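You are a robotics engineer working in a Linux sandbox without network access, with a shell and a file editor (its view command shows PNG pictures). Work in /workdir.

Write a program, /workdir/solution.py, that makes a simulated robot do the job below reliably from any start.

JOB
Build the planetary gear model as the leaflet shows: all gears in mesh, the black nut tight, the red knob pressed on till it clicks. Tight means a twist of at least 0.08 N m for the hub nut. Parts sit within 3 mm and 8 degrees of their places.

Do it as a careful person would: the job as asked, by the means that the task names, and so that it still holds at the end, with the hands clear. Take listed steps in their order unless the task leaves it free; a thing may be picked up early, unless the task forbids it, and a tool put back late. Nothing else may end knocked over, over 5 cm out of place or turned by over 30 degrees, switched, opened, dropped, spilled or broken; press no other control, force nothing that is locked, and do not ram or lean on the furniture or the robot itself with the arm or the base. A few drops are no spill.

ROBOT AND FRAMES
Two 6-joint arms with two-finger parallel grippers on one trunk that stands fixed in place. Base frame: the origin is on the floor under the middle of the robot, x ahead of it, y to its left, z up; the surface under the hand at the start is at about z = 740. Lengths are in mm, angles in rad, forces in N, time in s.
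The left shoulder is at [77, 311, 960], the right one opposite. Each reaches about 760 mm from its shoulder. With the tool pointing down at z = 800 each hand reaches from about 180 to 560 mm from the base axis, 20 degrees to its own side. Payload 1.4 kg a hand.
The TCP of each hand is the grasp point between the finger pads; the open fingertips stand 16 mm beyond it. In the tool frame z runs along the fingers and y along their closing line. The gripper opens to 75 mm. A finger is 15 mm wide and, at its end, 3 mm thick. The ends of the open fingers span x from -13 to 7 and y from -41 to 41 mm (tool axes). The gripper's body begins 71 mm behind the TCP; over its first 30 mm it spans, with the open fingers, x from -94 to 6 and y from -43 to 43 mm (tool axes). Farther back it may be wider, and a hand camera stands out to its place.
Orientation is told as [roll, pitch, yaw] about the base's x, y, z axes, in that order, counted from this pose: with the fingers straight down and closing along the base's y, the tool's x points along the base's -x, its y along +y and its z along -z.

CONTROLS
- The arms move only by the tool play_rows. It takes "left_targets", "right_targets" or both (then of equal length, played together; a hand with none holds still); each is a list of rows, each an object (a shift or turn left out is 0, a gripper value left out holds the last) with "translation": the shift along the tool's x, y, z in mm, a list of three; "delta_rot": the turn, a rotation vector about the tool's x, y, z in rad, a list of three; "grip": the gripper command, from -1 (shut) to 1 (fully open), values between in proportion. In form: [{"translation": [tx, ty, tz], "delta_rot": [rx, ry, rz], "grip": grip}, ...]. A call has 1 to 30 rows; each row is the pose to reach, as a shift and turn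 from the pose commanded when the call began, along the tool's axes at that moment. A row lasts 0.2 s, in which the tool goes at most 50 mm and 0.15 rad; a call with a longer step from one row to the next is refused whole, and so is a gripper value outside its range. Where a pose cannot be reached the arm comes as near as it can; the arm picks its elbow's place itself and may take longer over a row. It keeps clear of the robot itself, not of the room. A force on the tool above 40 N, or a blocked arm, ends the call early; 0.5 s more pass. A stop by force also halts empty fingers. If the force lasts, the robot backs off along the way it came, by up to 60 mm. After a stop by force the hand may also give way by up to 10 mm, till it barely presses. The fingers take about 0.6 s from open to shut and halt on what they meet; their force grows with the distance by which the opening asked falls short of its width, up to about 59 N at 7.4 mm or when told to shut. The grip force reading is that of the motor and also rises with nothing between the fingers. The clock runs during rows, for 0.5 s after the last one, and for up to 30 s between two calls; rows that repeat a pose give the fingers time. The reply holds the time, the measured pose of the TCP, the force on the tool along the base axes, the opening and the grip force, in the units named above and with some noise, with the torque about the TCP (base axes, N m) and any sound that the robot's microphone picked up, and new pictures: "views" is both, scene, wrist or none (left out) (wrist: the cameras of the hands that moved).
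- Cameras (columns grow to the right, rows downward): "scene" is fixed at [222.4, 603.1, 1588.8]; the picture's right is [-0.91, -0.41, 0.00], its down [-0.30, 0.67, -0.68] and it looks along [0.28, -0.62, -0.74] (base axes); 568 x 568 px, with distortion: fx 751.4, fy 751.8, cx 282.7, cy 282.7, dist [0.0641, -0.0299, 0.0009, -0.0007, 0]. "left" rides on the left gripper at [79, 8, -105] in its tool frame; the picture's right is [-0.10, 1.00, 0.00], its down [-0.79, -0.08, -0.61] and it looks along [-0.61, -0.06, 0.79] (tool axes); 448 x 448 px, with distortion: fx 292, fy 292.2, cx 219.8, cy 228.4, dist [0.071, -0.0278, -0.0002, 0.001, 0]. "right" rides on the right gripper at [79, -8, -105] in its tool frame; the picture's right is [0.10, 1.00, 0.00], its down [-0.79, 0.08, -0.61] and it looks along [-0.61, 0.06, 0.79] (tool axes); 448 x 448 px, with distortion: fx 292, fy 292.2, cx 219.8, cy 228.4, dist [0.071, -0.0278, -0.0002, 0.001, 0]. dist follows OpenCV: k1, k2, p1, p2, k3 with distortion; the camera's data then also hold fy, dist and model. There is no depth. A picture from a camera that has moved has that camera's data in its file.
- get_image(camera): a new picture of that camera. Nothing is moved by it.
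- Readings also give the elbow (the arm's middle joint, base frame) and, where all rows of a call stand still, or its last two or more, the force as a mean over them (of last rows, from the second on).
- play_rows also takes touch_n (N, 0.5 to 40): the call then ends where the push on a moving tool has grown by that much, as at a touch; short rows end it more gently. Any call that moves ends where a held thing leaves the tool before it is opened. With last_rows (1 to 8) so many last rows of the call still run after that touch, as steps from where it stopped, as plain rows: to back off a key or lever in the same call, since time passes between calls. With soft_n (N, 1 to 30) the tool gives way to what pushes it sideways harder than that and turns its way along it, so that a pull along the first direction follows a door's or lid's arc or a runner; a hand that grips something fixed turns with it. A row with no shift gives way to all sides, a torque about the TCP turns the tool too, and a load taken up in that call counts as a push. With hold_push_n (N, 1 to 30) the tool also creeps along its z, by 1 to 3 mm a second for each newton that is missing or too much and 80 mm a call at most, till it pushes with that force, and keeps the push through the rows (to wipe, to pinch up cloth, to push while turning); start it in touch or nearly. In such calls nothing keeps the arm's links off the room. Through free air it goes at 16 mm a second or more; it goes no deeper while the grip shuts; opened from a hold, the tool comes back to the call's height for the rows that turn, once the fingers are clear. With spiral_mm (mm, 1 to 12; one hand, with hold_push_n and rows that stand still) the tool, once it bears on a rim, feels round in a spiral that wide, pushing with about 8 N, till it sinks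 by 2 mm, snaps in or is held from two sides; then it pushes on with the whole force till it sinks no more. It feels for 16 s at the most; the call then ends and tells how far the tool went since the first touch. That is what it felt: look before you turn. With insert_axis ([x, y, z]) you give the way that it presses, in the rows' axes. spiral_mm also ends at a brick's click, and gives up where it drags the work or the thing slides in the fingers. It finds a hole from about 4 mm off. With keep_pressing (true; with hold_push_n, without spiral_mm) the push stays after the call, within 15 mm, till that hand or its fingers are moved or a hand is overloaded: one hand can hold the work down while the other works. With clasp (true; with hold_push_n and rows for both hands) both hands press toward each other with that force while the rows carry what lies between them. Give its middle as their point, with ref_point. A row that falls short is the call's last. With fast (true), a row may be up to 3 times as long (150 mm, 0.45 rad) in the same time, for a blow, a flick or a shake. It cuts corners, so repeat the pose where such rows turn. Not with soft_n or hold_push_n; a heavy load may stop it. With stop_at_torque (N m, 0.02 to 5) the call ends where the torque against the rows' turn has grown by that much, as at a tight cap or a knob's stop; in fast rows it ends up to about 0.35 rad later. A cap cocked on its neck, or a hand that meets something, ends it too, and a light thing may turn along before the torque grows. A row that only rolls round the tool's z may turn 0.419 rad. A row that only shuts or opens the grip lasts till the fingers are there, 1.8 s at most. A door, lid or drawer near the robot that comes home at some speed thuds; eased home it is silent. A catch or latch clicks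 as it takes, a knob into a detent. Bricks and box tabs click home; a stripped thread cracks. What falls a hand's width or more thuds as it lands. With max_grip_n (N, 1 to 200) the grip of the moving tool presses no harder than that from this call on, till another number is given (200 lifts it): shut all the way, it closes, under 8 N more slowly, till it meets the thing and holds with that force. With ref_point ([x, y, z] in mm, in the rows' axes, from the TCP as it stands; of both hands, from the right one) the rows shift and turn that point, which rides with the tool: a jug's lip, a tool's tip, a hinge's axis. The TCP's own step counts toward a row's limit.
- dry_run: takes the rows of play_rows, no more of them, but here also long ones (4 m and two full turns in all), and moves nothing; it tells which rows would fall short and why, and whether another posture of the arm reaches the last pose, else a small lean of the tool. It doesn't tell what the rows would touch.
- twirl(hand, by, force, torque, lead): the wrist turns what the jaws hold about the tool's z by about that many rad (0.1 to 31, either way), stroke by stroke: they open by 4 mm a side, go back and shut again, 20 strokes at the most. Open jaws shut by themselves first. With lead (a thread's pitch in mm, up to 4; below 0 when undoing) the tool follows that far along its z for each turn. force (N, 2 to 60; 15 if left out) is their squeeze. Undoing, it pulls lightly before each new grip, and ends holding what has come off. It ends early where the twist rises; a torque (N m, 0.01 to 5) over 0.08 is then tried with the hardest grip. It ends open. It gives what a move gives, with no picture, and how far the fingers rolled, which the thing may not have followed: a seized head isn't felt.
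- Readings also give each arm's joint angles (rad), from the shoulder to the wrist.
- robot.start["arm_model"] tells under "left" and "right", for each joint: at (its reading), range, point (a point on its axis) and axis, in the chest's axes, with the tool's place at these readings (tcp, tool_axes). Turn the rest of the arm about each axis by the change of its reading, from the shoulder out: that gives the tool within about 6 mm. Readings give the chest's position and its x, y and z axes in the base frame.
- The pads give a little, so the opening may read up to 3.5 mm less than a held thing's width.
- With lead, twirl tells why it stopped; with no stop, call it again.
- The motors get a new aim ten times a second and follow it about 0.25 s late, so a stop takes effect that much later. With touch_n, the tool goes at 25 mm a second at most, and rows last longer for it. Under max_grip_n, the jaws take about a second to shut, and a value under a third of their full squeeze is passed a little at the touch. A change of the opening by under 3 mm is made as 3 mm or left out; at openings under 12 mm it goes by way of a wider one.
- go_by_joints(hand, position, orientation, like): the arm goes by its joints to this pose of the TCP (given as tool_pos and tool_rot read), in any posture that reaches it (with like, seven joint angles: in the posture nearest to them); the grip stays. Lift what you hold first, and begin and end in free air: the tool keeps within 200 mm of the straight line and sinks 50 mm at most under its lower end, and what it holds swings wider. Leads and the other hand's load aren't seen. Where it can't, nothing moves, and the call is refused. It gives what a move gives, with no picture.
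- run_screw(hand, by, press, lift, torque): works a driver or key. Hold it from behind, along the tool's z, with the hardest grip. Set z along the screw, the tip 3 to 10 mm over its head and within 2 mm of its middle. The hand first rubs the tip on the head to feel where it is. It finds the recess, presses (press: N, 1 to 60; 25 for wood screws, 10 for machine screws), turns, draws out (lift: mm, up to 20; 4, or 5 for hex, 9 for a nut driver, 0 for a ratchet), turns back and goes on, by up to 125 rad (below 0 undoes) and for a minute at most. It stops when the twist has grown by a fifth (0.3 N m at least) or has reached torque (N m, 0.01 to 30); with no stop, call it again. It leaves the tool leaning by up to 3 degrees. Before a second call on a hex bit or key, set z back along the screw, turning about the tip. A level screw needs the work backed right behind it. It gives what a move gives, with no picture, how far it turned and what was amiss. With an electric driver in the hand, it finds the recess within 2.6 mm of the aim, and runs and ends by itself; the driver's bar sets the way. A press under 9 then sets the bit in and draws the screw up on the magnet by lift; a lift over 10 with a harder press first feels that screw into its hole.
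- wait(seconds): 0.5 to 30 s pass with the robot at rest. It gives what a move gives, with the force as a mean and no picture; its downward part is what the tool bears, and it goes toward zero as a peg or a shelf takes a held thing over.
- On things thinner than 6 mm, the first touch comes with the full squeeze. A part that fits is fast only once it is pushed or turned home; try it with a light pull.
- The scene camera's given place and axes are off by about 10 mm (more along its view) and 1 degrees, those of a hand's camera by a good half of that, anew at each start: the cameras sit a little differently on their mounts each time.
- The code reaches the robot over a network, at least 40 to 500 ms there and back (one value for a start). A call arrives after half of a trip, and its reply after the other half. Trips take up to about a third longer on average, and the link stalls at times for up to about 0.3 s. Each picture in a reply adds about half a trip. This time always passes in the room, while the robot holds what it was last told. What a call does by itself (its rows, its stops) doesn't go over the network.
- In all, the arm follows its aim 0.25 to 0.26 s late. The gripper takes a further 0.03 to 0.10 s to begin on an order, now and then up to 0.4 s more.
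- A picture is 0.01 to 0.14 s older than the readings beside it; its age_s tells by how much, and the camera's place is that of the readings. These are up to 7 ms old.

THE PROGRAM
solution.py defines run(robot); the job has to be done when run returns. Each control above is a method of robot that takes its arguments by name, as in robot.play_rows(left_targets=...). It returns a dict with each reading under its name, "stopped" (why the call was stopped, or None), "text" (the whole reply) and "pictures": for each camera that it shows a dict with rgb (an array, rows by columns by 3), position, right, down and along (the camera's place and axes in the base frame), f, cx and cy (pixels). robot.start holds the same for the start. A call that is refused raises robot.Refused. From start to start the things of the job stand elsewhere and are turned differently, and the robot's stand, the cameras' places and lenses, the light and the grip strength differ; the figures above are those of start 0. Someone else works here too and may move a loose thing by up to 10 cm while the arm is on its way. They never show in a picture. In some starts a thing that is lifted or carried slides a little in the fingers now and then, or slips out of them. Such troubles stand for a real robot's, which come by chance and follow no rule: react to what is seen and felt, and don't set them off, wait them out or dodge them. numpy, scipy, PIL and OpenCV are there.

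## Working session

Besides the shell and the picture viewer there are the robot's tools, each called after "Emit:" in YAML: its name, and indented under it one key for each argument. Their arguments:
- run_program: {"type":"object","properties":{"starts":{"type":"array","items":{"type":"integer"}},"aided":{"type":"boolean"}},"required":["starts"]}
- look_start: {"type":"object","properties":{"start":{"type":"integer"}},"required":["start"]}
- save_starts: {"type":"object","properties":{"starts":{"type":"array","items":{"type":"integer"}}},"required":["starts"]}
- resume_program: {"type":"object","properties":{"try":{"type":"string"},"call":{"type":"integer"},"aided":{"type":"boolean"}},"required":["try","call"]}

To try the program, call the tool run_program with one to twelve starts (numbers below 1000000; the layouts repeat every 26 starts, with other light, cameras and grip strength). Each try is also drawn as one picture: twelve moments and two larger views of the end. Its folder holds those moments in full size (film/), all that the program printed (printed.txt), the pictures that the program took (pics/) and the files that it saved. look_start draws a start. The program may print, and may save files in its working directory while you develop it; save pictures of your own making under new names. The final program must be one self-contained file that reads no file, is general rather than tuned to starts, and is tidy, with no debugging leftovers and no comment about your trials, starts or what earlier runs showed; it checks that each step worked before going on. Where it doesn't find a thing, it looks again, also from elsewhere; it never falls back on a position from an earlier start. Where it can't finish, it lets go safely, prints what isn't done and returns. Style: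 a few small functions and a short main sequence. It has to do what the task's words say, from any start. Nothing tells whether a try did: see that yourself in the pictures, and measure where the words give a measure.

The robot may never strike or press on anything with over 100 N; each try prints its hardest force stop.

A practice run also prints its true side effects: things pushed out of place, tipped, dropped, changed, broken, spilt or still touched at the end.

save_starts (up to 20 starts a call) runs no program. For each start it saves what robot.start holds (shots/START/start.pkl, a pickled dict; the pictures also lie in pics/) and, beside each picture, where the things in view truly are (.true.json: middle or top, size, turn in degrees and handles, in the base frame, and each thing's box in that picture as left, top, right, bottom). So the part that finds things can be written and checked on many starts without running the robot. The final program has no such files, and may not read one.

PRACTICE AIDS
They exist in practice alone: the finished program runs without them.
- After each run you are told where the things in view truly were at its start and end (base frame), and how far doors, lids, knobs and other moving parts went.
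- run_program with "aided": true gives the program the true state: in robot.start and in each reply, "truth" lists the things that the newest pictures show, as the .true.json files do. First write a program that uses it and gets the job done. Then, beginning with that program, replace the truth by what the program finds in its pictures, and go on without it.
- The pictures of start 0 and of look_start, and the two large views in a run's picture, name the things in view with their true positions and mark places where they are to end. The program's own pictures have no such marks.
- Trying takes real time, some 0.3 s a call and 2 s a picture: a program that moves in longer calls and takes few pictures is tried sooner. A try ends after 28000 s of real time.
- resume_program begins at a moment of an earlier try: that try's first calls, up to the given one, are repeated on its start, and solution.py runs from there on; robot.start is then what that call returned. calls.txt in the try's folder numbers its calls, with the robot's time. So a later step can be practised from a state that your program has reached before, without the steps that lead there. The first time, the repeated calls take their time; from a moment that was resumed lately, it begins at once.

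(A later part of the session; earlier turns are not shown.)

View /workdir/runs/022_start5/film.png

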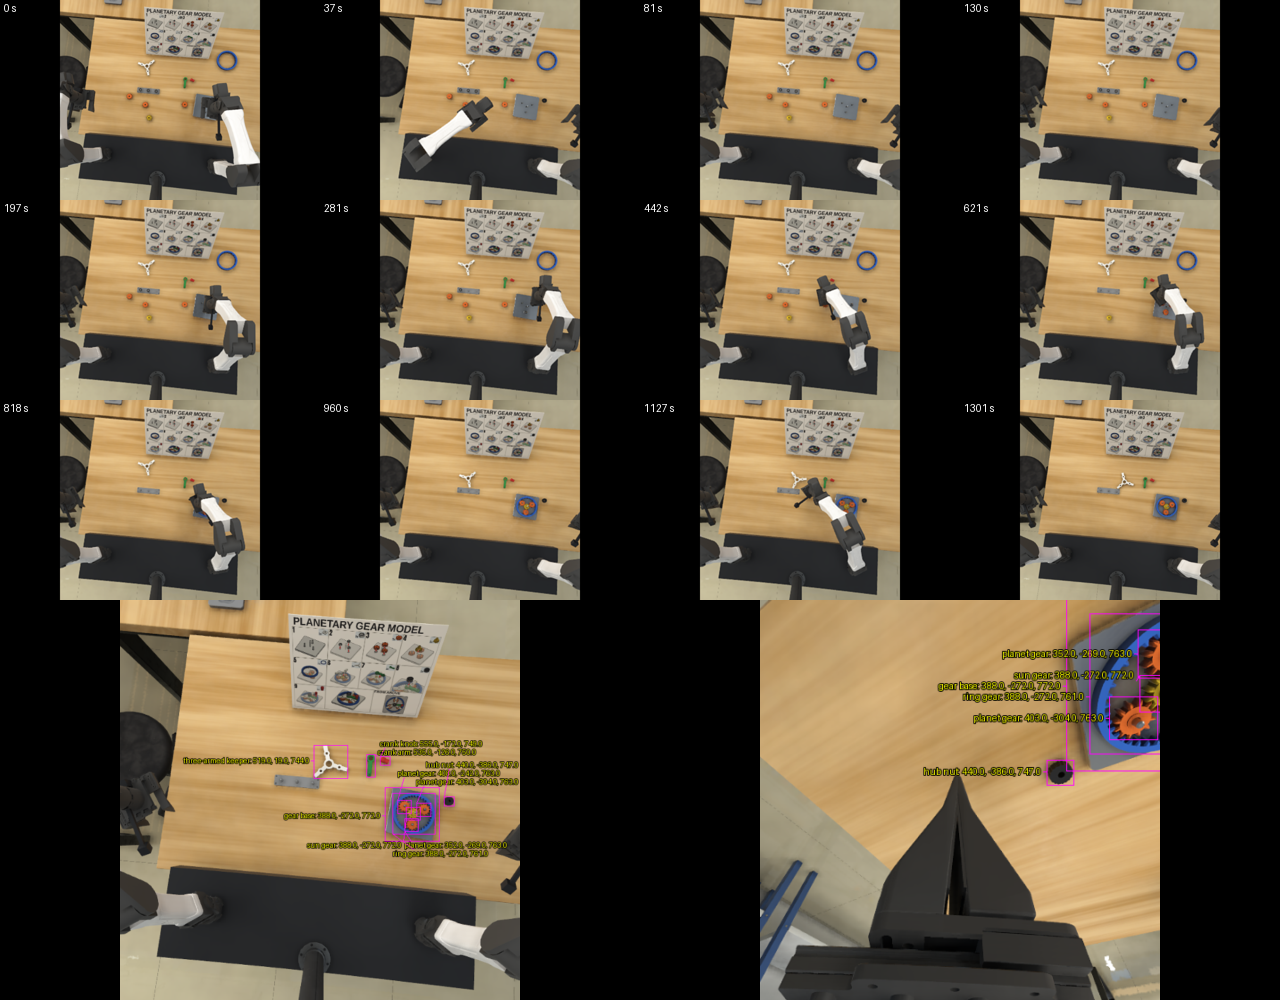

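```bash
cd /workdir/runs; for s in 8 10 17; do echo == $s; grep "calibrated" 022_start$s/printed.txt | cut -c1-400; grep -n "drag\|noticed" 022_start$s/printed.txt | grep -A200 "drag planet" | head -24 | cut -c1-200; done; grep calibrated 022_start{5,13,22}/printed.txt | cut -c1-400
```

```text
== 8
  98 c60   calibrated 0.88 [(array([ 40.1,  -5.7,  -1.9, -30.4, -24.1,  26.2]), array([  6.8,  -4.2, -10.5,  -0.9,  -7.1,  -1.4])), (array([ 22.5,   4.8,  -1.3,  41.9,  20.1, -33.1]), array([-7.1, -0.5,  5.5, -0.3, 10.4, -9.7]))] TRUE-me [ -1.2 -14.5  -1. ] foot [740.0, 804.0] tilt 0 yaw -18.0
 206 c112  calibrated 1.03 [(array([ 39.4,   4.2,  -5.2, -32.3, -26.2,  26. ]), array([  6.8,  -3.8, -10.6,   3.1,  -6.3,  -5. ])), (array([ 24.8,   3.8,   3.6,  39.8,  15.3, -30.2]), array([-6.3,  0. ,  5.3,  3.3,  3.8, -5.4]))] TRUE-me [12.2 -9.2 -1. ] foot [740.0, 804.0] tilt 0 yaw 30.0
246: 517 c258  drag planet right cost 1.83 tilt 0.80
248: 530 c263    noticed 88 planet [681.9  -2.1 746.3] [-5.7 -1.5 -1.7] TRUE-me [  3.1 -20.9   1.7] foot [740.0, 755.0] tilt 0 yaw 74.0
249: 530 c263  drag planet right cost 1.83 tilt 0.80
251: 533 c266    noticed 89 planet [681.1  -2.8 745. ] [-0.9 -0.7 -1.3] TRUE-me [  3.9 -20.2   3. ] foot [740.0, 755.0] tilt 0 yaw 74.0
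252: 533 c266  drag planet right cost 1.83 tilt 0.80
253: 539 c269     drag from [ 1.2 -3.1  2.  -0.  -0.  -0. ]
254: 543 c270     drag to [ -9.8  -1.5 -16.8  -0.    0.    0. ]
258: 552 c275    noticed 90 planet [679.   -5.2 745. ] [61.9 25.  -0.1] TRUE-me [  6.  -17.8   3. ] foot [740.0, 755.0] tilt 0 yaw 74.0
259: 552 c275  drag planet right cost 1.83 tilt 0.80
261: 558 c278    noticed 91 planet [680.9  -3.4 745.4] [1.9 1.8 0.4] TRUE-me [  4.1 -19.6   2.6] foot [740.0, 755.0] tilt 0 yaw 74.0
262: 558 c278  drag planet right cost 1.83 tilt 0.80
264: 561 c281    noticed 92 planet [681.2  -1.1 745.3] [ 0.3  2.3 -0.1] TRUE-me [  3.8 -21.9   2.7] foot [740.0, 755.0] tilt 0 yaw 74.0
265: 561 c281  drag planet right cost 1.83 tilt 0.80
266: 567 c284     drag from [ 0.8 -0.7  3.  -0.  -0.  -0. ]
267: 571 c285     drag to [ -9.9  -1.7 -17.1  -0.    0.    0. ]
271: 581 c290    noticed 93 planet [679.5  -4.7 746.1] [62.2 24.1  0.7] TRUE-me [  5.5 -18.3   1.9] foot [740.0, 755.0] tilt 0 yaw 74.0
272: 581 c290  drag planet right cost 1.83 tilt 0.80
274: 587 c293    noticed 94 planet [680.7  -3.3 744.5] [ 1.2  1.4 -1.6] TRUE-me [  4.3 -19.7   3.5] foot [740.0, 755.0] tilt 0 yaw 74.0
275: 587 c293  drag planet right cost 1.83 tilt 0.80
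277: 590 c296    noticed 95 planet [680.6  -1.5 744.7] [-0.1  1.9  0.1] TRUE-me [  4.4 -21.5   3.3] foot [740.0, 755.0] tilt 0 yaw 74.0
278: 590 c296  drag planet right cost 1.83 tilt 0.80
279: 595 c299     drag from [ 0.3 -1.1  2.  -0.   0.  -0. ]
280: 600 c300     drag to [ -9.3  -0.5 -16.6  -0.    0.    0. ]
284: 609 c305    noticed 96 planet [680.2  -3.8 745.4] [63.  24.2  0.7] TRUE-me [  5.8 -18.2   2.6] foot [740.0, 755.0] tilt 0 yaw 74.0
== 10
  97 c62   calibrated 1.07 [(array([-64.9,   5.8,  13.3,  67.2,  23.4,  30.3]), array([-0.3,  0.3, -2.7,  5.3, -2.2,  2. ])), (array([-61.5,  -1.6,   0.3, -52.5,  42.5,  27.5]), array([ -3. ,   5.2,  -2.7, -16.1,  -1.8,  -2.5]))] TRUE-me [ 9.6 15.8 -1. ] foot [740.0, 804.0] tilt 0 yaw 106.0
230: 417 c218  drag planet left cost 2.03 tilt 0.90
232: 425 c222    noticed 75 planet [756.2 158.5 746.3] [ 0.2 -0.2 -1.7] TRUE-me [-4.2 33.5  1.7] foot [740.0, 755.0] tilt 0 yaw -100.0
233: 425 c222  drag planet left cost 2.03 tilt 0.90
235: 428 c225    noticed 76 planet [755.3 158.2 745.7] [-0.9 -0.3 -0.6] TRUE-me [-3.3 33.8  2.3] foot [740.0, 755.0] tilt 0 yaw -100.0
236: 428 c225  drag planet left cost 2.03 tilt 0.90
237: 433 c228     drag from [ 0.  -2.1  3.6 -0.  -0.  -0. ]
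238: 437 c229     drag to [ -6.6   3.8 -16.4   0.    0.    0. ]
242: 446 c234    noticed 77 planet [754.4 158.4 746.6] [ 64.5 -15.6   0.9] TRUE-me [-2.4 34.6  1.4] foot [740.0, 755.0] tilt 0 yaw -100.0
243: 446 c234  drag planet left cost 2.03 tilt 0.90
245: 452 c237    noticed 78 planet [755.3 158.9 746. ] [ 0.9  0.5 -0.5] TRUE-me [-3.3 34.1  2. ] foot [740.0, 755.0] tilt 0 yaw -100.0
246: 452 c237  drag planet left cost 2.03 tilt 0.90
248: 455 c240    noticed 79 planet [755.5 157.9 745.8] [ 0.2 -1.1 -0.2] TRUE-me [-3.5 35.1  2.2] foot [740.0, 755.0] tilt 0 yaw -100.0
249: 455 c240  drag planet left cost 2.03 tilt 0.90
250: 460 c243     drag from [-0.4 -1.9  2.1 -0.   0.  -0. ]
251: 464 c244     drag to [ -6.4   4.5 -16.3   0.    0.    0. ]
255: 473 c249    noticed 80 planet [756.4 158.4 746.1] [ 66.1 -16.    0.3] TRUE-me [-3.4 34.6  1.9] foot [740.0, 755.0] tilt 0 yaw -99.0
256: 473 c249  drag planet left cost 2.03 tilt 0.90
258: 479 c252    noticed 81 planet [756.3 159.2 746.3] [-0.1  0.8  0.2] TRUE-me [-3.3 33.8  1.7] foot [740.0, 755.0] tilt 0 yaw -99.0
259: 479 c252  drag planet left cost 2.03 tilt 0.90
261: 482 c255    noticed 82 planet [756.  156.9 745.5] [-0.3 -2.3 -0.8] TRUE-me [-3.  36.1  2.5] foot [740.0, 755.0] tilt 0 yaw -99.0
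262: 482 c255  drag planet left cost 2.03 tilt 0.90
263: 494 c259     drag from [-0.4 -1.1  2.   0.   0.  -0. ]
264: 498 c260     drag to [ -8.6  -0.5 -16.7   0.    0.   -0. ]
268: 507 c265    noticed 83 planet [755.9 158.8 746.1] [67.2 -9.7  0.6] TRUE-me [-2.9 34.2  1.9] foot [740.0, 755.0] tilt 0 yaw -99.0
== 17
  97 c62   calibrated 1.11 [(array([ 27.4,  -1.3,  -3.1, -35.9, -61.4,  39.3]), array([-1.9, -2.7, -9. , -2.2, -7.2, -3.2])), (array([  2.5,   4.4,   4.6, -28.3,  19.4,  69.9]), array([-13. ,   2.9,   1.6, -10.9,  -5.1,  -0.7]))] TRUE-me [-7.1  1.8 -1. ] foot [740.0, 804.0] tilt 0 yaw -2.0
217: 479 c247  drag planet right cost 1.65 tilt 0.70
219: 487 c251    noticed 75 planet [685.2 -42.5 747.9] [-2.  -3.3 -0.1] TRUE-me [-4.2 -2.5  0.1] foot [740.0, 755.0] tilt 0 yaw 145.0
220: 487 c251  drag planet right cost 1.63 tilt 0.70
222: 490 c254    noticed 76 planet [684.7 -42.5 748.1] [-0.5  0.1  0.2] TRUE-me [-3.7 -2.5 -0.1] foot [740.0, 755.0] tilt 0 yaw 145.0
223: 490 c254  drag planet right cost 1.63 tilt 0.70
224: 496 c257     drag from [-0.6 -0.8  1.9 -0.   0.  -0. ]
225: 500 c258     drag to [-10.   -1.9 -17.4  -0.    0.    0. ]
229: 510 c263    noticed 77 planet [678.  -50.1 748.3] [58.9 17.1  0.2] TRUE-me [-4.  -0.9 -0.3] foot [740.0, 755.0] tilt 0 yaw 126.0
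232: 514 c266    noticed 78 planet [677.3 -50.5 747.4] [-0.8 -0.4 -0.9] TRUE-me [-3.3 -0.5  0.6] foot [740.0, 755.0] tilt 0 yaw 126.0
242: 547 c281    noticed 80 planet [ 413.5 -356.9  749.4] [0.4 2.9 1.4] TRUE-me [-7.5  2.9 -1.4] foot [740.0, 755.0] tilt 0 yaw 134.0
245: 550 c284    noticed 81 planet [ 414.1 -356.6  749.4] [0.6 0.2 0. ] TRUE-me [-8.1  2.6 -1.4] foot [740.0, 755.0] tilt 0 yaw 134.0
266: 588 c303  drag planet left cost 2.03 tilt 0.90
268: 600 c308    noticed 88 planet [763.2 212.1 740.9] [-3.  -6.7 -7.1] TRUE-me [-2.2 -4.1  7.1] foot [740.0, 755.0] tilt 0 yaw -29.0
269: 600 c308  drag planet left cost 5.03 tilt 0.90
271: 603 c311    noticed 89 planet [762.2 211.4 740.6] [-1.  -0.7 -0.2] TRUE-me [-1.2 -3.4  7.4] foot [740.0, 755.0] tilt 0 yaw -29.0
272: 603 c311  drag planet left cost 5.03 tilt 0.90
273: 609 c314     drag from [-1.5 -2.2  1.9 -0.   0.  -0. ]
274: 613 c315     drag to [ -6.2   3.4 -15.    0.    0.    0. ]
276: 615 c316  drag planet left cost 4.43 tilt 0.60
278: 619 c319    noticed 90 planet [748.6 216.3 742.6] [52.1 -6.   2. ] TRUE-me [-1.6 -4.3  5.4] foot [740.0, 755.0] tilt 0 yaw -28.0
279: 619 c319  drag planet left cost 4.83 tilt 0.80
281: 622 c322    noticed 91 planet [748.5 215.2 740.9] [-0.2 -1.1 -1.7] TRUE-me [-1.5 -3.2  7.1] foot [740.0, 755.0] tilt 0 yaw -28.0
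282: 622 c322  drag planet left cost 4.83 tilt 0.80
283: 628 c325     drag from [-0.4 -3.1  3.7 -0.   0.  -0. ]
022_start5/printed.txt: 104 c60   calibrated 0.74 [(array([  4.9,  -2.1,   7.6,  32.2,  -1.9, -25. ]), array([-1.5, -0.5, -1.6,  6.3,  5.8,  0.9])), (array([ 8. , 13.7,  4.1, 69.9, 12. , 28.6]), array([  2.7,   2.6,  -7. ,  -8.4,   6.5, -10.7]))] TRUE-me [12.1 -2.3 -1. ] foot [740.0, 804.0] tilt 0 yaw 85.0
022_start13/printed.txt: 107 c62   calibrated 1.49 [(array([  4.7,  -2.9,   0.9,   9. , -31.3, -33.2]), array([-4.9, -1.5,  3.7,  2.5,  1. ,  1.6])), (array([  5.6,   4.9,   0.5,   5.2, -18.7, -19.9]), array([ 4.4,  3.6, -1.3, -4.4, -8.3,  1.2]))] TRUE-me [ 2.8  1.4 -1. ] foot [740.0, 804.0] tilt 0 yaw -77.0
022_start13/printed.txt: 215 c106  calibrated 2.99 [(array([  5.1,  -1.9,  -0.4,  11. , -31.3, -36. ]), array([-4.3, -1.2,  3.7,  4.6, -0.4,  2.5])), (array([  9.6,   5.5,  -2.5,   8.5, -26.4, -23.2]), array([  5.4,   4.3,  -1.1,  -0.4, -12.2,   4.1]))] TRUE-me [ 5.6 -0.4 -1. ] foot [740.0, 804.0] tilt 0 yaw -29.0
022_start22/printed.txt: 105 c62   calibrated 0.71 [(array([ 13.3,  -2.4,   2.4, -35.7, -27.5, -46.9]), array([ -3.1,  -2. ,   1.6,   0.7, -10.4,   5.2])), (array([ -2.1,  -2.5,   3.6, -22. ,  15.7, -46.2]), array([-1.1, -1.5,  4.5,  4.3, -9.7,  2.8]))] TRUE-me [-4.1 -3.2 -1. ] foot [740.0, 804.0] tilt 0 yaw 97.0
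```

View /workdir/runs/022_start8/film.png

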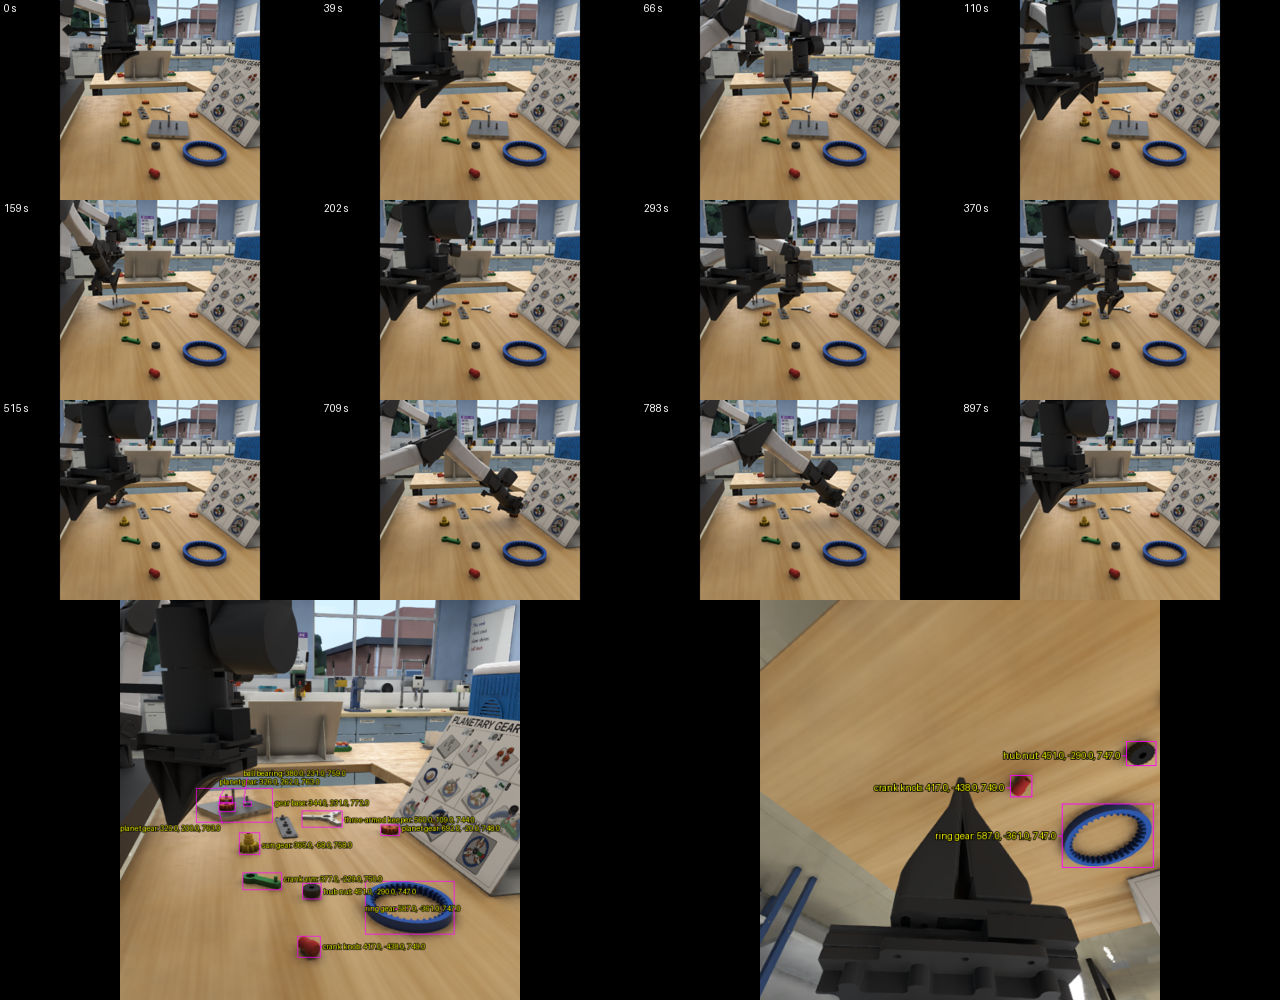

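```bash
cd /workdir; cat dev/tp.py; cat dev/lib.py; cat dev/show.py; cat src/z_res.py
```

```text
import sys,json; sys.path.insert(0,'dev')
from lib import *
import lib
quiet=len(sys.argv)<2
if quiet: lib.log=lambda *a:None
NAMES={'gear base':BASE,'ball bearing':BEARING,'planet gear':PLANET,'sun gear':SUN,'ring gear':RING,'three-armed keeper':KEEPER,'crank arm':CRANK,'hub nut':NUT,'crank knob':KNOB}
class R: pass
def layout(n,rng=None):
    T={}
    for f in glob.glob(f'/workdir/shots/{n}/pics/*.true.json'):
        d=json.load(open(f)); d=d if isinstance(d,list) else d.get('things',d)
        for t in d: T[(t['name'],tuple(t['centre']))]=t
    r=R(); r.start=pickle.load(open(f'/workdir/shots/{n}/start.pkl','rb'))
    b=Bench(r); b.table=np.zeros(Relief.SHAPE,np.uint8); b.table[90:,150:1220]=1
    for t in T.values():
        k=NAMES.get(t['name'])
        if k is None: continue
        c=np.array(t['centre']); yaw=np.radians(t['yaw']) if rng is None else rng.uniform(0,6.3)
        f=flat(yaw=yaw)@k.rests[0]; f=flat(*(c-carry(f,k.middle))[:2],t['foot_top_z'][0] if k is BEARING else TABLE)@f
        if k is BEARING and t['tilt']>5: f[2,3]=748.5
        b.parts.append(Part(k,f))
    b.base=b.all(BASE)[0]
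    return b
for n in ([int(a) for a in sys.argv[1:]] or range(26)):
  for rng in None,np.random.default_rng(n):
    b=layout(n,rng); out=['%s'%b.base.centre[:2].round()]; t=time.time()
    try:
        if not builders(b):
            m=next_move(b,b.base,[]); b.set_base(m.goal); out.append('base->%s'%m.goal[:2,3].round())
        out.append('/'.join(a.side[0] for a in builders(b)))
        for st in STEPS:
            loose=[p for p in b.all(st.kind) if p.seat is None]
            if not loose: out.append('(%s missing)'%st.kind.name); 
            if not loose and st.kind in(SUN,CRANK): break
            if not loose: continue
            p=min(loose,key=lambda p:length(p.centre-b.base.centre)); w=st.kind.name[:2]+':'
            for k in range(5):
                m=next_move(b,p,b.all(st.host)[0].frame@st.seat@np.array([flat(yaw=y) for y in circle({KEEPER:3,CRANK:6}.get(st.kind,24))]))
                if not m:
                    a,f,g=best_drag(b,p); p.frame=g@inv(f)@p.frame; w+='drag%d'%(10*tilt_of(f@DOWN)+.5); continue
                w+=m.arm.side[0].upper()+'%d'%(10*tilt_of(p.frame@m.grip.frame@DOWN)+.5)+('' if p.kind is not KNOB else '>%d'%(10*tilt_of(m.goal@m.grip.frame@DOWN)+.5))
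                p.frame=m.goal if tilt_of(m.goal)>1 or m.final else flat(*m.goal[:2,3],TABLE,yaw_of(m.goal))
                if m.final: p.seat=inv(b.base.frame)@m.goal; break
            else: w+='LOOP'
            out.append(w)
    except Exception as e: out.append('FAIL %s at %s'%(e,p.centre))
    print(n,' '.join(out),'%.0fs'%(time.time()-t),flush=True)
import os,sys,glob,pickle,time
os.environ['OMP_NUM_THREADS']='1'; os.environ['OPENBLAS_NUM_THREADS']='1'
exec(compile(''.join(open(f).read() for f in sorted(glob.glob('/workdir/src/[a-x]_*.py'))),'src','exec'))
from show import *
cv2.setNumThreads(1)
np.set_printoptions(precision=2,suppress=True,linewidth=200)
def load(run): return pickle.load(open(f'/workdir/runs/{run}/pics.pkl','rb'))
def overlay(view,items,others=(),size=400,r=None,bright=1.0):
    at=np.concatenate([Edges(view,m,f,others,spacing=1.2).at for m,f in items])
    if not len(at): at=np.array([[0,0],[447,447.]])
    c=(at.max(0)+at.min(0))/2; r=r or (at.max(0)-at.min(0)).max()/2+6; k=size/2/r
    im=cv2.warpAffine((255*(view.rgb/255.)**bright).astype(np.uint8),np.array([[k,0,k*(r-c[0])],[0,k,k*(r-c[1])]]),(size,size),flags=cv2.INTER_CUBIC)
    for u,v in (at-c+r)*k: cv2.circle(im,(int(u*16),int(v*16)),11,(0,255,255),-1,cv2.LINE_AA,4)
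    return im
PAL=np.uint8([(200,160,95),(128,128,128),(255,255,255),(0,0,0),(255,110,0),(255,255,0),(0,60,255),(0,200,0),(255,0,0),(0,255,255)])
from kin import rmat
def toolread(o,side): return pose(o[side+'_tool_pos'],rmat(o[side+'_tool_rot']))
def refine(fn,P,free,groups,its=(2,1.5,1,1,0.7,0.7),ps=1.0,smooth=None):
    """groups: dict(views,frame,sig); fn(P,view)->Mesh"""
    P=dict(P); P0=dict(P); n=len(free); N=n+6*len(groups); F0=[g['frame'] for g in groups]
    for width in its:
        data=[]; cache={}
        for i,g in enumerate(groups):
            for v in g['views']:
                key=round(getattr(v,'opening',0),1)
                if key not in cache: cache[key]=fn(P,v),[fn(dict(P,**{k:P[k]+1e-3}),v) for k in free]
                mesh,dm=cache[key]; f=g['frame']
                e=Edges(v,mesh,f,spacing=1.5)
                if not len(e.at): continue
                off,st=e.seen(np.ceil(3*width)); Jm=np.zeros((len(off),N)); Jm[:,n+6*i:n+6*i+6]=e.slopes(f)
                for j,m in enumerate(dm):
                    x=m.ends[e.index]; Jm[:,j]=((v.project(carry(f,x[:,0]*(1-e.share)+x[:,1]*e.share))-e.at)*e.across).sum(1)/1e-3
                data.append((Jm,off,st))
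        Jm,off,st=[np.concatenate(x) for x in zip(*data)]
        prior=np.diag(1/np.r_[np.full(n,ps),np.concatenate([g['sig'] for g in groups])]**2); step=np.zeros(N)
        back=np.r_[[P0[k]-P[k] for k in free],np.concatenate([gap(g['frame'],g.get('prior',f)) for g,f in zip(groups,F0)])]
        for _ in range(8):
            pull=st*np.exp(-0.5*((off-(Jm@step)[:,None])/width)**2); w=pull.sum(1)/(pull.sum(1)+.3); t=(pull*off).sum(1)/(pull.sum(1)+1e-9)
            step=np.linalg.solve(Jm.T*w@Jm/width**2+prior,Jm.T*w@t/width**2+prior@back)
        for j,k in enumerate(free): P[k]+=step[j]
        for i,g in enumerate(groups): g['frame']=nudged(g['frame'],step[n+6*i:n+6*i+6])
    print(' '.join('%s=%.2f'%(k,P[k]) for k in free),'w %.2f rms %.2f'%(w.mean(),np.sqrt((w*(t-Jm@step)**2).sum()/w.sum())))
    return P
def rays_of(v,px):
    K=np.array([[v.focal[0],0,v.centre[0]],[0,v.focal[1],v.centre[1]],[0,0,1]])
    return np.c_[cv2.undistortPoints(np.array(px,float).reshape(-1,1,2),K,np.array(v.dist,float)).reshape(-1,2),np.ones(len(px))]
class FakeArm: pass
def vload(run,n):
    d=pickle.load(open(f'/workdir/runs/{run}/v%03d.pkl'%n,'rb'))
    v=View(dict(rgb=d['rgb'],f=d['focal'][0],fy=d['focal'][1],cx=d['centre'][0],cy=d['centre'][1],dist=d['dist'],position=d['pose'][:3,3],right=d['pose'][:3,0],down=d['pose'][:3,1],along=d['pose'][:3,2]))
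    v.d=d; v.tool=d['tool']; v.opening=d['opening']; v.number=n; v.joints=d['joints']
    v.blockers=[(fingers(v.opening),v.tool),(BODY,v.tool)]
    K={k.name:k for k in globals().values() if isinstance(k,Kind)}
    v.parts=[Part(K[k],f) for k,f in d['parts'] if k in K]; v.load=d['load'] and Part(K[d['load'][0]],v.tool@d['load'][1])
    return v
import pickle,sys,numpy as np,cv2
from PIL import Image
def grid(ims,cols,name='/workdir/view/a.png'):
    h=max(i.shape[0] for i in ims); w=max(i.shape[1] for i in ims)
    ims=[np.pad(i,((0,h-i.shape[0]),(0,w-i.shape[1]),(0,0))) for i in ims]
    while len(ims)%cols: ims.append(np.zeros_like(ims[0]))
    Image.fromarray(np.vstack([np.hstack(ims[i:i+cols]) for i in range(0,len(ims),cols)])).save(name)
def label(im,t):
    im=np.ascontiguousarray(im).copy(); cv2.putText(im,str(t),(4,16),cv2.FONT_HERSHEY_SIMPLEX,0.5,(255,255,0),1,cv2.LINE_AA); return im
def zoom(im,c,r,k):
    M=np.array([[k,0,k*(r-c[0])],[0,k,k*(r-c[1])]],float)
    return cv2.warpAffine(im,M,(int(2*r*k),int(2*r*k)),flags=cv2.INTER_CUBIC)
def run(robot):
    bench = restore(Spy(robot), '/workdir/runs/017_start3/c0444.pkl')
    for arm in bench.arms: arm.clicks = 0
    jobs = [(f"the {step.kind.name} put on", partial(build_in, bench, step)) for step in STEPS]
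    jobs.insert(-1, ("the nut tightened", partial(tighten, bench, [])))
    for job in jobs[-3:]:
        persist(bench, *job)
    for arm in bench.arms:
        bench.park(arm)
```

```bash
cd /workdir/runs; sed -n 1,125p 022_start13/printed.txt | grep -v "stops so far" | cut -c1-220
```

```text
   0 c0    checkpoint the parts found
   1 c2       resync False [0.2 0.2 0.  0.  0.  0. ]
   5 c4       resync False [ 0.  0.  0. -0. -0.  0.]
  42 c30   spot base [('0.91', array([535., -54.])), ('0.90', array([537., -55.])), ('0.90', array([536., -54.])), ('0.86', array([528., -31.])), ('0.85', array([526., -32.])), ('0.85', array([523., -29.]))]
  52 c34   sight 12 [525.4 -39.3 731.2] [ -0.7   1.5 -75.6] 0.44
  55 c36   sight 13 [516.7 -37.7 738.7] [ -0.1   0.8 -75.2] 0.62
  58 c38   sight 14 [516.9 -37.5 740. ] [  0.2   1.1 -75.2] 0.61
  62 c40   sight 15 [516.8 -41.  741.7] [  0.4   0.1 -75. ] 0.58
  66 c42   sight 16 [517.3 -39.9 742.3] [  0.8   1.2 -75.1] 0.60
  70 c44   sight 17 [523.3 -37.2 739.4] [  1.8   0.7 -75.2] 0.46
  73 c46   sight 18 [523.9 -45.1 743.1] [  2.3   0.2 -75.4] 0.57
  86 c50   sight 19 [522.3 -46.7 739. ] [  1.    0.6 -76.6] 0.49
  90 c52   sight 20 [524.5 -50.4 741.6] [  0.1   0.3 -76.5] 0.51
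  93 c54   sight 21 [527.5 -51.8 743.1] [  0.   -0.2 -76.3] 0.50
  96 c56   sight 22 [525.3 -49.6 745.3] [ -0.3   0.1 -75.5] 0.41
 100 c58   sight 23 [528.4 -51.4 745.2] [  0.2  -0.5 -76.3] 0.52
 103 c60   sight 24 [529.7 -51.1 745.8] [ -0.2  -0.8 -76. ] 0.51
 107 c62   sight 25 [532.7 -51.6 746.3] [ -0.1  -1.4 -76.8] 0.51
 107 c62   fingers [ 0.8 -0.  -0.2] 0.6057170694997837
 107 c62   fingers [-2.1 -0.3 -0.2] 0.5340607775601847
 107 c62   calibrated 1.49 [(array([  4.7,  -2.9,   0.9,   9. , -31.3, -33.2]), array([-4.9, -1.5,  3.7,  2.5,  1. ,  1.6])), (array([  5.6,   4.9,   0.5,   5.2, -18.7, -19.9]), array([ 4.4,  3.6, -1.3, -4.4, -8.3,  1.2]
 107 c62   spot rack [('0.87', array([460., 163.])), ('0.87', array([459., 163.])), ('0.87', array([457., 156.])), ('0.87', array([459., 162.])), ('0.86', array([458., 155.])), ('0.86', array([458., 155.]))]
 107 c62   spot planet [('0.83', array([449., 289.])), ('0.82', array([451., 297.])), ('0.82', array([646., 127.])), ('0.81', array([443., 291.])), ('0.81', array([653., 127.])), ('0.80', array([318., -46.]))]
 107 c62   spot sun [('0.81', array([656., 310.])), ('0.79', array([653., 311.])), ('0.78', array([666., 320.])), ('0.75', array([664., 320.])), ('0.47', array([650., 311.]))]
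 107 c62   spot ring [('0.75', array([ 430., -337.])), ('0.72', array([ 428., -337.])), ('0.60', array([ 430., -342.]))]
 107 c62   spot keeper [('0.72', array([558., 190.])), ('0.69', array([563., 198.])), ('0.63', array([557., 187.])), ('0.55', array([548., 190.]))]
 107 c62   spot crank [('0.81', array([675., -38.])), ('0.81', array([676., -38.])), ('0.81', array([675., -38.])), ('0.79', array([672., -37.])), ('0.79', array([672., -37.])), ('0.79', array([671., -37.]))]
 107 c62   spot nut [('0.79', array([ 485., -210.])), ('0.79', array([ 488., -209.])), ('0.72', array([ 490., -210.])), ('0.65', array([ 488., -206.])), ('0.61', array([842., 591.])), ('0.50', array([609., 593.]))]
 107 c62   spot knob [('0.84', array([381., -82.])), ('0.82', array([386., -86.])), ('0.80', array([384., -83.])), ('0.80', array([383., -87.])), ('0.76', array([381., -83.])), ('0.69', array([382., -83.]))]
 124 c67   rack [456.  159.5 737.8] [-0.2  0.7 89.2] 0.49
 124 c67     bearing [455.5 107.1 750.5] 1.0 0.51 TRUE-me [4.4 0.8 1. ] foot [752.0, 759.0] tilt 0 yaw -90.0
 124 c67     bearing [457.4 198.4 746.5] 25.0 0.49 TRUE-me [3.5 1.  2.3] foot [745.0, 760.0] tilt 24 yaw -91.0
 124 c67     bearing [456.5 159.2 750. ] 1.0 0.41 TRUE-me [3.5 0.7 1.5] foot [752.0, 759.0] tilt 0 yaw -90.0
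 124 c67   checkpoint the bearing put on
 124 c67   plan base left [370. 440. 740.] cost 4.84 tilt 0.45 rolls [0.1, -0.2]
 129 c70     notice crank ['0.77'] ['0.67']
 129 c70     noticed 28 crank [671.4 -41.2 750.3] [-3.2 -3.5  0.3] TRUE-me [ 2.6  3.2 -0.3] foot [740.0, 760.0] tilt 0 yaw 117.0
 129 c70     notice nut ['0.86'] ['0.59']
 129 c70     noticed 28 nut [ 489.3 -208.4  747.4] [ 4.   2.  -0.1] TRUE-me [ 2.7  3.4 -0.4] foot [740.0, 755.0] tilt 0 yaw 99.0
 129 c70     base 28 [ 0.7 -1.  -1.  -0.   0.  -0.1] 0.58
 129 c70   plan base left [370. 440. 740.] cost 4.78 tilt 0.45 rolls [0.1, -0.2]
 132 c73     notice crank ['0.76'] ['0.64']
 132 c73     noticed 29 crank [671.1 -40.3 749.3] [-0.3  0.9 -1. ] TRUE-me [2.9 2.3 0.7] foot [740.0, 760.0] tilt 0 yaw 117.0
 132 c73     base 29 [-0.5  0.8 -0.8  0.   0.   0.2] 0.52
 136 c74      land [ 5.2 -0.1  5.8] [-0.3 -0.7  0.6] [ -4.   -5.2  30.1 -11.8  -5.3  -3.9] [0. 0. 0. 0. 0. 0.]
 140 c75      land [ 4.7 -0.6  3.8] [-0.3 -0.6  0.4] [-3.2 -8.8 29.2 -9.  -3.6 -2.9] [  1.3   3.5 -11.7   3.6   1.4   1.1]
 143 c76      land [ 0.1  1.3 -2.8] [0.2 0.2 0.4] [-1.1 -6.   1.8 -1.3 -4.1 -5.5] [  1.7   5.9 -12.4   4.1   3.1   3.3]
 146 c77      sink [ 1.3  0.8 -2.3] [-0.  -0.2  0.2]
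 147 c78      shut 7.2 7.6
 164 c84      put [ 6.3  1.1 -4.5  0.  -0.  -0. ]
 179 c90   sight 30 [366.1 443.7 752.1] [ -3.8   1.7 -30. ] 0.46
 192 c94   sight 31 [361.9 439.4 737.7] [  0.6   0.9 -29.3] 0.47
 196 c96   sight 32 [365.4 439.6 739.2] [  0.9   0.4 -29.6] 0.59
 200 c98   sight 33 [364.1 440.6 739.1] [  1.    0.8 -29.3] 0.57
 204 c100  sight 34 [362.7 440.  739.4] [  0.5   1.1 -29.5] 0.60
 208 c102  sight 35 [363.9 439.3 740.6] [  0.8   1.  -29.5] 0.54
 212 c104  sight 36 [364.2 441.  739.3] [  0.5   0.7 -29.7] 0.59
 215 c106  sight 37 [363.1 440.5 739.4] [  0.5   1.3 -29.5] 0.58
 215 c106  fingers [ 1.2  0.2 -0.6] 0.6186050152243251
 215 c106  fingers [ 0.5 -0.1  0.4] 0.4996295183643721
 215 c106  calibrated 2.99 [(array([  5.1,  -1.9,  -0.4,  11. , -31.3, -36. ]), array([-4.3, -1.2,  3.7,  4.6, -0.4,  2.5])), (array([  9.6,   5.5,  -2.5,   8.5, -26.4, -23.2]), array([  5.4,   4.3,  -1.1,  -0.4, -12.2, 
 215 c106  checkpoint the bearing put on
 215 c106  plan bearing left final cost 1.79 tilt 0.44 rolls [1.6, 0.0]
 224 c110    notice planet ['0.72'] ['0.56']
 224 c110    noticed 38 planet [446.3 287.  748.5] [-3.1 -2.3  0.5] TRUE-me [ 4.7  3.  -0.5] foot [740.0, 755.0] tilt 0 yaw -165.0
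 224 c110    notice keeper ['0.47'] ['0.58']
 224 c110    noticed 38 keeper [551.6 186.9 742.2] [-6.2 -2.7 -2.3] TRUE-me [-7.6  3.1  1.8] foot [740.0, 749.0] tilt 0 yaw 87.0
 224 c110  rack [455.6 163.6 734. ] [-0.4  0.1 89.1] 0.52
 224 c110    bearing [455.5 161.  746.7] 0.0 0.60 TRUE-me [ 4.5 -1.   4.8] foot [752.0, 759.0] tilt 0 yaw -90.0
 224 c110    bearing [457.2 202.4 742.6] 24.0 0.47 TRUE-me [ 3.9 -3.   6.2] foot [745.0, 760.0] tilt 24 yaw -91.0
 224 c110    noticed 38 bearing [457.1 201.  745.8] [-0.3  4.  -3.9] TRUE-me [ 3.9 -3.   6.2] foot [745.0, 760.0] tilt 24 yaw -91.0
 224 c110  plan bearing left final cost 1.70 tilt 0.42 rolls [1.6, 0.0]
 227 c113    notice planet ['0.48'] ['0.53']
 227 c113    noticed 39 planet [446.8 286.3 748.4] [ 0.5 -0.6 -0.1] TRUE-me [ 4.2  3.7 -0.4] foot [740.0, 755.0] tilt 0 yaw -165.0
 227 c113    notice keeper ['0.47'] ['0.59']
 227 c113    noticed 39 keeper [552.2 186.7 742.4] [ 0.7 -0.3  0.2] TRUE-me [-8.2  3.3  1.6] foot [740.0, 749.0] tilt 0 yaw 87.0
 227 c113  rack [456.6 165.7 734.1] [-1.   0.2 89.1] 0.44
 227 c113    bearing [456.5 161.  747.1] 0.0 0.55 TRUE-me [ 3.5 -1.   4.4] foot [752.0, 759.0] tilt 0 yaw -90.0
 227 c113    bearing [458.6 203.7 742.6] 25.0 0.39 TRUE-me [ 2.4 -4.2  6.3] foot [745.0, 760.0] tilt 24 yaw -91.0
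 227 c113    noticed 39 bearing [458.6 202.2 745.7] [ 1.4  1.2 -0.1] TRUE-me [ 2.4 -4.2  6.3] foot [745.0, 760.0] tilt 24 yaw -91.0
 232 c114     land [-0.5 -0.5  0.8] [ 0.   0.  -0.2] [ 1.7  3.1 -2.4  0.1 -0.4  2.5] [  1.1   4.7 -11.4   4.1   3.2   2.4]
 235 c115     sink [-0.6 -0.2 -1.5] [ 0.1 -0.  -0.1]
 236 c116     shut 28.6 21
 239 c117  MISHAP Mishap('the fingers missed the bearing') 
 242 c119  checkpoint the bearing put on
 242 c119  plan bearing left final cost 0.80 tilt 0.01 rolls [0.1, 0.0]
 248 c122    notice keeper ['0.53'] ['0.60']
 248 c122    noticed 40 keeper [552.2 187.  743.4] [-0.1  0.3  1. ] TRUE-me [-8.2  3.   0.6] foot [740.0, 749.0] tilt 0 yaw 87.0
 248 c122  rack [455.  158.4 738.4] [-0.4  0.9 89.3] 0.54
 248 c122    bearing [458.4 196.1 746.6] 21.0 0.57 TRUE-me [4.3 2.1 2.1] foot [744.0, 760.0] tilt 21 yaw -92.0
 248 c122    bearing [454.9 106.  751. ] 1.0 0.51 TRUE-me [5.  1.9 0.5] foot [752.0, 759.0] tilt 0 yaw -90.0
 248 c122    bearing [455.7 158.1 750.2] 1.0 0.44 TRUE-me [4.3 1.9 1.3] foot [752.0, 759.0] tilt 0 yaw -90.0
 248 c122    noticed 40 bearing [455.7 158.1 753.7] [-0.8 -1.1  0.3] TRUE-me [4.3 1.9 1.3] foot [752.0, 759.0] tilt 0 yaw -90.0
 248 c122  plan bearing left final cost 1.25 tilt 0.01 rolls [0.1, 0.0]
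 251 c125    notice keeper [] []
 251 c125  rack [455.5 158.1 738.2] [-0.4  1.1 89.4] 0.51
 251 c125    bearing [459.  195.8 746.3] 21.0 0.56 TRUE-me [3.7 2.4 2.4] foot [744.0, 760.0] tilt 21 yaw -92.0
 251 c125    bearing [455.6 105.5 750.8] 1.0 0.54 TRUE-me [4.4 2.4 0.7] foot [752.0, 759.0] tilt 0 yaw -90.0
 251 c125    bearing [456.2 157.7 750. ] 1.0 0.44 TRUE-me [3.7 2.3 1.5] foot [752.0, 759.0] tilt 0 yaw -90.0
 251 c125    noticed 41 bearing [456.3 157.7 753.5] [ 0.6 -0.4 -0.3] TRUE-me [3.7 2.3 1.5] foot [752.0, 759.0] tilt 0 yaw -90.0
 255 c126     land [-0.8  0.8 -0.1] [-0.2  0.1  0. ] [-2.4  3.2 -6.9  3.   3.9  1.9] [ 2.1  3.4 -8.7  2.9  1.7  1.6]
 258 c127     sink [-0.6  0.8 -0.4] [0.2 0.  0. ]
 260 c128     shut 20.7 21
 267 c132    hold 42 [ 0.5 -0.4 -0.1 -0.1  0.7 -0.1] 0.39
 267 c132    base 42 [-1.   0.3 -0.9  0.1  0.   0.3] 0.55
 270 c133     land [-0.9  0.9  0.7] [ 0.  -0.1  0.2] [-3.9  4.2 -3.7  1.5  1.  -0.2] [ 3.6  1.7 -7.2  2.3  1.3  1.6]
 270 c134    hold 43 [ 0.1 -0.  -0.1 -0.   0.6  0.2] 0.40
 270 c134    base 43 [-0.1  0.2 -0.2  0.   0.  -0.1] 0.55
 275 c136    hold 44 [ 0.1 -0.  -0.1  0.   0.   0. ] 0.30
 275 c136    hold 44 [ 0.5  0.   0.2  0.  -7.9  0.2] 0.29
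 275 c136    base 44 [-0.6 -0.3 -0.6  0.   0.  -0. ] 0.53
 275 c136     press 0.1 [ 0.8 -0.5 23.4 -0.   0.2 -0.1] TRUE-me [5.7 0.6 1.4] foot [779.0, 786.0] tilt 2 yaw -44.0
 282 c138    hold 45 [ 0.1 -0.  -0.2  0.   0.2  0. ] 0.33
 282 c138    hold 45 [ 0.3 -0.  -0.5  0.   0.6  0. ] 0.32
 282 c138    base 45 [ 0.4  0.1 -0.5 -0.   0.   0. ] 0.55
 282 c138     press 0.25 [ 0.8 -0.4 18.6 -0.4 -0.1 -0.8] TRUE-me [5.3 0.4 1.8] foot [773.0, 781.0] tilt 2 yaw -45.0
 288 c140    hold 46 [-0.7  0.  -0.8  0.  -0.4  0. ] 0.31
 288 c140    hold 46 [-0.1  0.1 -1.7  0.  -0.3  0.1] 0.31
 288 c140    base 46 [-0.5 -0.3  0.4  0.   0.  -0. ] 0.52
 288 c140     press 0.45 [ 1.4  0.5  7.2  0.2 -0.6 -0.5] TRUE-me [ 5.2 -0.1  2.7] foot [763.0, 771.0] tilt 2 yaw -45.0
 295 c142    hold 47 [-1.  -0.  -0.9 -0.  -0.9  0.1] 0.30
 295 c142    hold 47 [-0.7  0.  -1.5 -0.  -1.1 -0.1] 0.29
 295 c142    base 47 [-0.1 -0.2  0.5  0.   0.   0. ] 0.51
 295 c142     press 0.7 [ 2.2  0.6  0.5  0.7 -0.9 -1. ] TRUE-me [ 4.6 -0.   2.9] foot [757.0, 765.0] tilt 2 yaw -46.0
 302 c144    hold 48 [ 0.2  0.  -0.3 -0.1 -0.3 -0.3] 0.30
```

```bash
cd /workdir/runs; for s in 5 8 10 13 17 22; do echo == $s; grep "press\|settle" 022_start$s/printed.txt | sed 's/TRUE-me \[[^]]*\]//; s/yaw.*//' | cut -c1-120 | awk '/press/{printf "%s:%s ", $4, $0 ~ /./ ? gensub(/.*\[ *[-0-9.]+ +[-0-9.]+ +([-0-9.]+) .*foot \[([0-9]+).*/, "\\1(\\2)", 1) : ""; next}{print "\n     ", $0}'; done
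```

```text
== 5
0.1:23.5(779) 0.25:11.(767) 0.45:0.3(756) 0.7:0.(755) 
       201 c98     settle 35 bearing [ 0.1 -0.2  0.3 -0.   0.3 -0.1] 0.60  foot [755.0, 763.0] tilt 2 
0.1:23.8(779) 0.25:14.4(769) 0.45:1.6(756) 0.7:0.2(755) 1:-0.3(755) 
       311 c149    settle 48 bearing [ 0.2  0.1  0.1 -0.2  0.4  1.4] 0.59  foot [755.0, 762.0] tilt 0 
0.1:24.5(779) 0.25:18.1(772) 0.45:7.1(761) 0.7:0.3(755) 1:0.1(755) 
       421 c200    settle 61 bearing [ 0.1 -0.1 -0.  -0.2  0.4  0.2] 0.61  foot [755.0, 762.0] tilt 0 
0.1:4.7(759) 0.25:0.8(755) 0.45:0.5(755) 
       473 c227    settle 69 planet [-0.1 -0.4  0.2  0.3  0.  29.4] 0.46  foot [755.0, 771.0] tilt 0 
0.1:5.9(761) 0.25:0.8(755) 0.45:0.9(756) 
       537 c256    settle 77 planet [-0.2 -0.1 -0.3  0.1 -0.4 -0. ] 0.45  foot [755.0, 771.0] tilt 0 
0.1:7.1(762) 0.25:0.3(755) 0.45:0.2(755) 
       639 c305    settle 88 planet [ 0.1 -0.4 -0.3  0.5  0.1 -0.9] 0.47  foot [755.0, 771.0] tilt 0 
0.1:35.9(789) 0.25:8.2(762) 0.45:0.7(754) 0.7:0.4(754) 
       700 c333    settle 97 sun [ 0.1 -0.1  0.4  0.3  0.  29.2] 0.52  foot [754.0, 791.0] tilt 0 
0.1:0.7(754) 0.25:-0.7(754) 0.45:-0.3(754) 
       830 c398    settle 112 ring [-1.  -0.3  0.4  0.2  0.1 -0.2] 0.59  foot [754.0, 769.0] tilt 0 
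== 8
0.1:25.(779) 0.25:11.5(766) 0.45:2.1(756) 0.7:0.6(755) 1:0.3(755) 
       278 c143    settle 51 bearing [ 0.2  0.2  0.9 -0.5  0.6 -1.2] 0.55  foot [755.0, 762.0] tilt 0 
0.1:24.(779) 0.25:12.(767) 0.45:3.7(759) 0.7:-0.4(755) 1:-0.1(755) 
       349 c175    settle 61 bearing [-0.  -0.2  0.1  0.3  0.2 -1. ] 0.57  foot [755.0, 762.0] tilt 1 
0.1:24.5(778) 0.25:15.7(770) 0.45:5.5(760) 0.7:-0.1(755) 1:0.(755) 
       415 c205    settle 71 bearing [ 0.  -0.3 -0.2  0.4  0.4 -0.2] 0.58  foot [755.0, 762.0] tilt 0 
0.1:5.8(761) 0.25:-0.2(755) 0.45:-0.1(755) 
       467 c232    settle 79 planet [ 0.1  0.2 -0.2  0.1 -0.5 29.7] 0.48  foot [755.0, 771.0] tilt 0 
0.1:5.2(760) 0.25:-0.1(755) 0.45:0.(755) 
       517 c258    settle 87 planet [-0.6  0.  -0.2  0.1 -0.5 29.4] 0.48  foot [755.0, 771.0] tilt 0 
== 10
0.1:23.8(779) 0.25:20.6(776) 0.45:12.5(767) 0.7:-0.1(755) 1:-0.1(755) 
       177 c99     settle 38 bearing [-0.4 -0.1  0.2  0.2 -0.3 -0. ] 0.48  foot [755.0, 762.0] tilt 1 
0.1:23.9(779) 0.25:22.(776) 0.45:15.4(770) 0.7:-0.1(755) 1:-0.3(755) 
       239 c129    settle 48 bearing [ 0.3 -0.1  0.3 -0.5  0.5 -0. ] 0.45  foot [755.0, 762.0] tilt 0 
0.1:24.1(779) 0.25:21.7(776) 0.45:14.5(769) 0.7:-0.2(755) 1:-0.7(755) 
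       298 c159    settle 58 bearing [-0.1 -0.1  0.4  0.2  0.  -1.3] 0.44  foot [755.0, 762.0] tilt 0 
0.1:5.7(760) 0.25:0.7(756) 0.45:1.8(757) 
       364 c190    settle 66 planet [-0.7 -0.1 -1.8  0.2 -1.7 29.5] 0.41  foot [755.0, 771.0] tilt 0 
0.1:7.8(762) 0.25:0.6(755) 0.45:-0.1(755) 
       417 c218    settle 74 planet [-0.4 -0.   0.  -0.2 -0.1  0.4] 0.41  foot [755.0, 771.0] tilt 0 
== 13
0.1:23.4(779) 0.25:18.6(773) 0.45:7.2(763) 0.7:0.5(757) 1:0.7(757) 
       306 c147    settle 49 bearing [ 0.3 -0.5  3.2  0.2  0.4 -0.8] 0.40  foot [757.0, 765.0] tilt 1 

       312 c152    settle 50 bearing [ 0.1 -0.1  2.2  0.2  0.2 -0.9] 0.47  foot [757.0, 765.0] tilt 1 
0.1:24.2(779) 0.25:12.5(767) 0.45:1.1(755) 0.7:0.3(755) 1:0.(755) 
       378 c181    settle 61 bearing [ 0.1  0.1  0.  -0.4  0.5 -0.9] 0.44  foot [755.0, 762.0] tilt 0 
0.1:23.7(779) 0.25:18.2(773) 0.45:8.4(763) 0.7:-0.2(755) 1:-0.5(755) 
       455 c215    settle 72 bearing [-0.  -0.6  0.4  0.5 -0.1 -0. ] 0.41  foot [755.0, 762.0] tilt 0 
0.1:8.(763) 0.25:1.7(757) 0.45:1.(757) 
       520 c250    settle 82 planet [ 0.2  0.   1.8  0.1  0.5 -0.7] 0.40  foot [757.0, 773.0] tilt 0 
0.1:6.2(761) 0.25:2.8(758) 0.45:2.2(757) 
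       613 c294    settle 93 planet [-0.1  0.1 -0.1  0.1 -0.  -0.9] 0.40  foot [755.0, 771.0] tilt 0 
0.1:6.2(761) 0.25:0.9(756) 0.45:0.3(755) 
       671 c321    settle 101 planet [-0.2 -0.1  0.   0.4 -0.4 -0.5] 0.41  foot [755.0, 771.0] tilt 1 
0.1:36.3(791) 0.25:10.5(765) 0.45:1.5(756) 0.7:1.4(755) 
       794 c374    settle 113 sun [ 0.4 -0.2  0.6  0.8  0.2  0.2] 0.47  foot [754.0, 791.0] tilt 0 
== 17
0.1:25.6(781) 0.25:12.9(768) 0.45:2.6(758) 0.7:-0.6(755) 1:-0.8(755) 
       181 c97     settle 37 bearing [-0.1  0.2  0.2 -0.3  0.3  0. ] 0.63  foot [755.0, 762.0] tilt 0 
0.1:23.7(779) 0.25:11.1(767) 0.45:0.9(756) 0.7:-0.6(755) 1:-0.9(755) 
       285 c148    settle 50 bearing [-0.1  0.2 -0.5 -0.4 -0.1  0.9] 0.58  foot [755.0, 762.0] tilt 0 
0.1:23.1(779) 0.25:14.3(770) 0.45:3.4(759) 0.7:-0.9(755) 1:-1.(755) 
       388 c199    settle 63 bearing [ 0.   0.3 -0.3 -0.5  0.2 -0.1] 0.58  foot [755.0, 762.0] tilt 0 
0.1:5.4(760) 0.25:0.2(755) 0.45:0.(755) 
       479 c247    settle 74 planet [-0.1 -0.1 -0.1  0.2  0.2 -0.4] 0.45  foot [755.0, 771.0] tilt 0 
0.1:5.7(761) 0.25:-0.5(755) 0.45:-0.1(755) 
       588 c303    settle 87 planet [ 0.1 -0.3 -1.   0.4 -0.1 -0. ] 0.45  foot [755.0, 771.0] tilt 0 
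== 22
0.1:24.9(779) 0.25:21.4(775) 0.45:6.9(761) 0.7:0.7(755) 1:0.2(755) 
       183 c96     settle 37 bearing [-0.4 -0.1 -0.2  0.2 -0.3 -0.3] 0.46  foot [755.0, 762.0] tilt 0 
0.1:24.5(779) 0.25:21.(775) 0.45:14.(768) 0.7:0.6(755) 1:0.5(755) 
       246 c126    settle 47 bearing [-0.1 -0.3 -0.1  0.4  0.2 -0.9] 0.47  foot [755.0, 762.0] tilt 0 
0.1:24.3(779) 0.25:20.8(775) 0.45:14.1(768) 0.7:0.3(755) 1:0.3(755) 
       309 c156    settle 57 bearing [ 0.2 -0.1 -0.1 -0.1  0.4 -1.2] 0.47  foot [755.0, 762.0] tilt 0 
```

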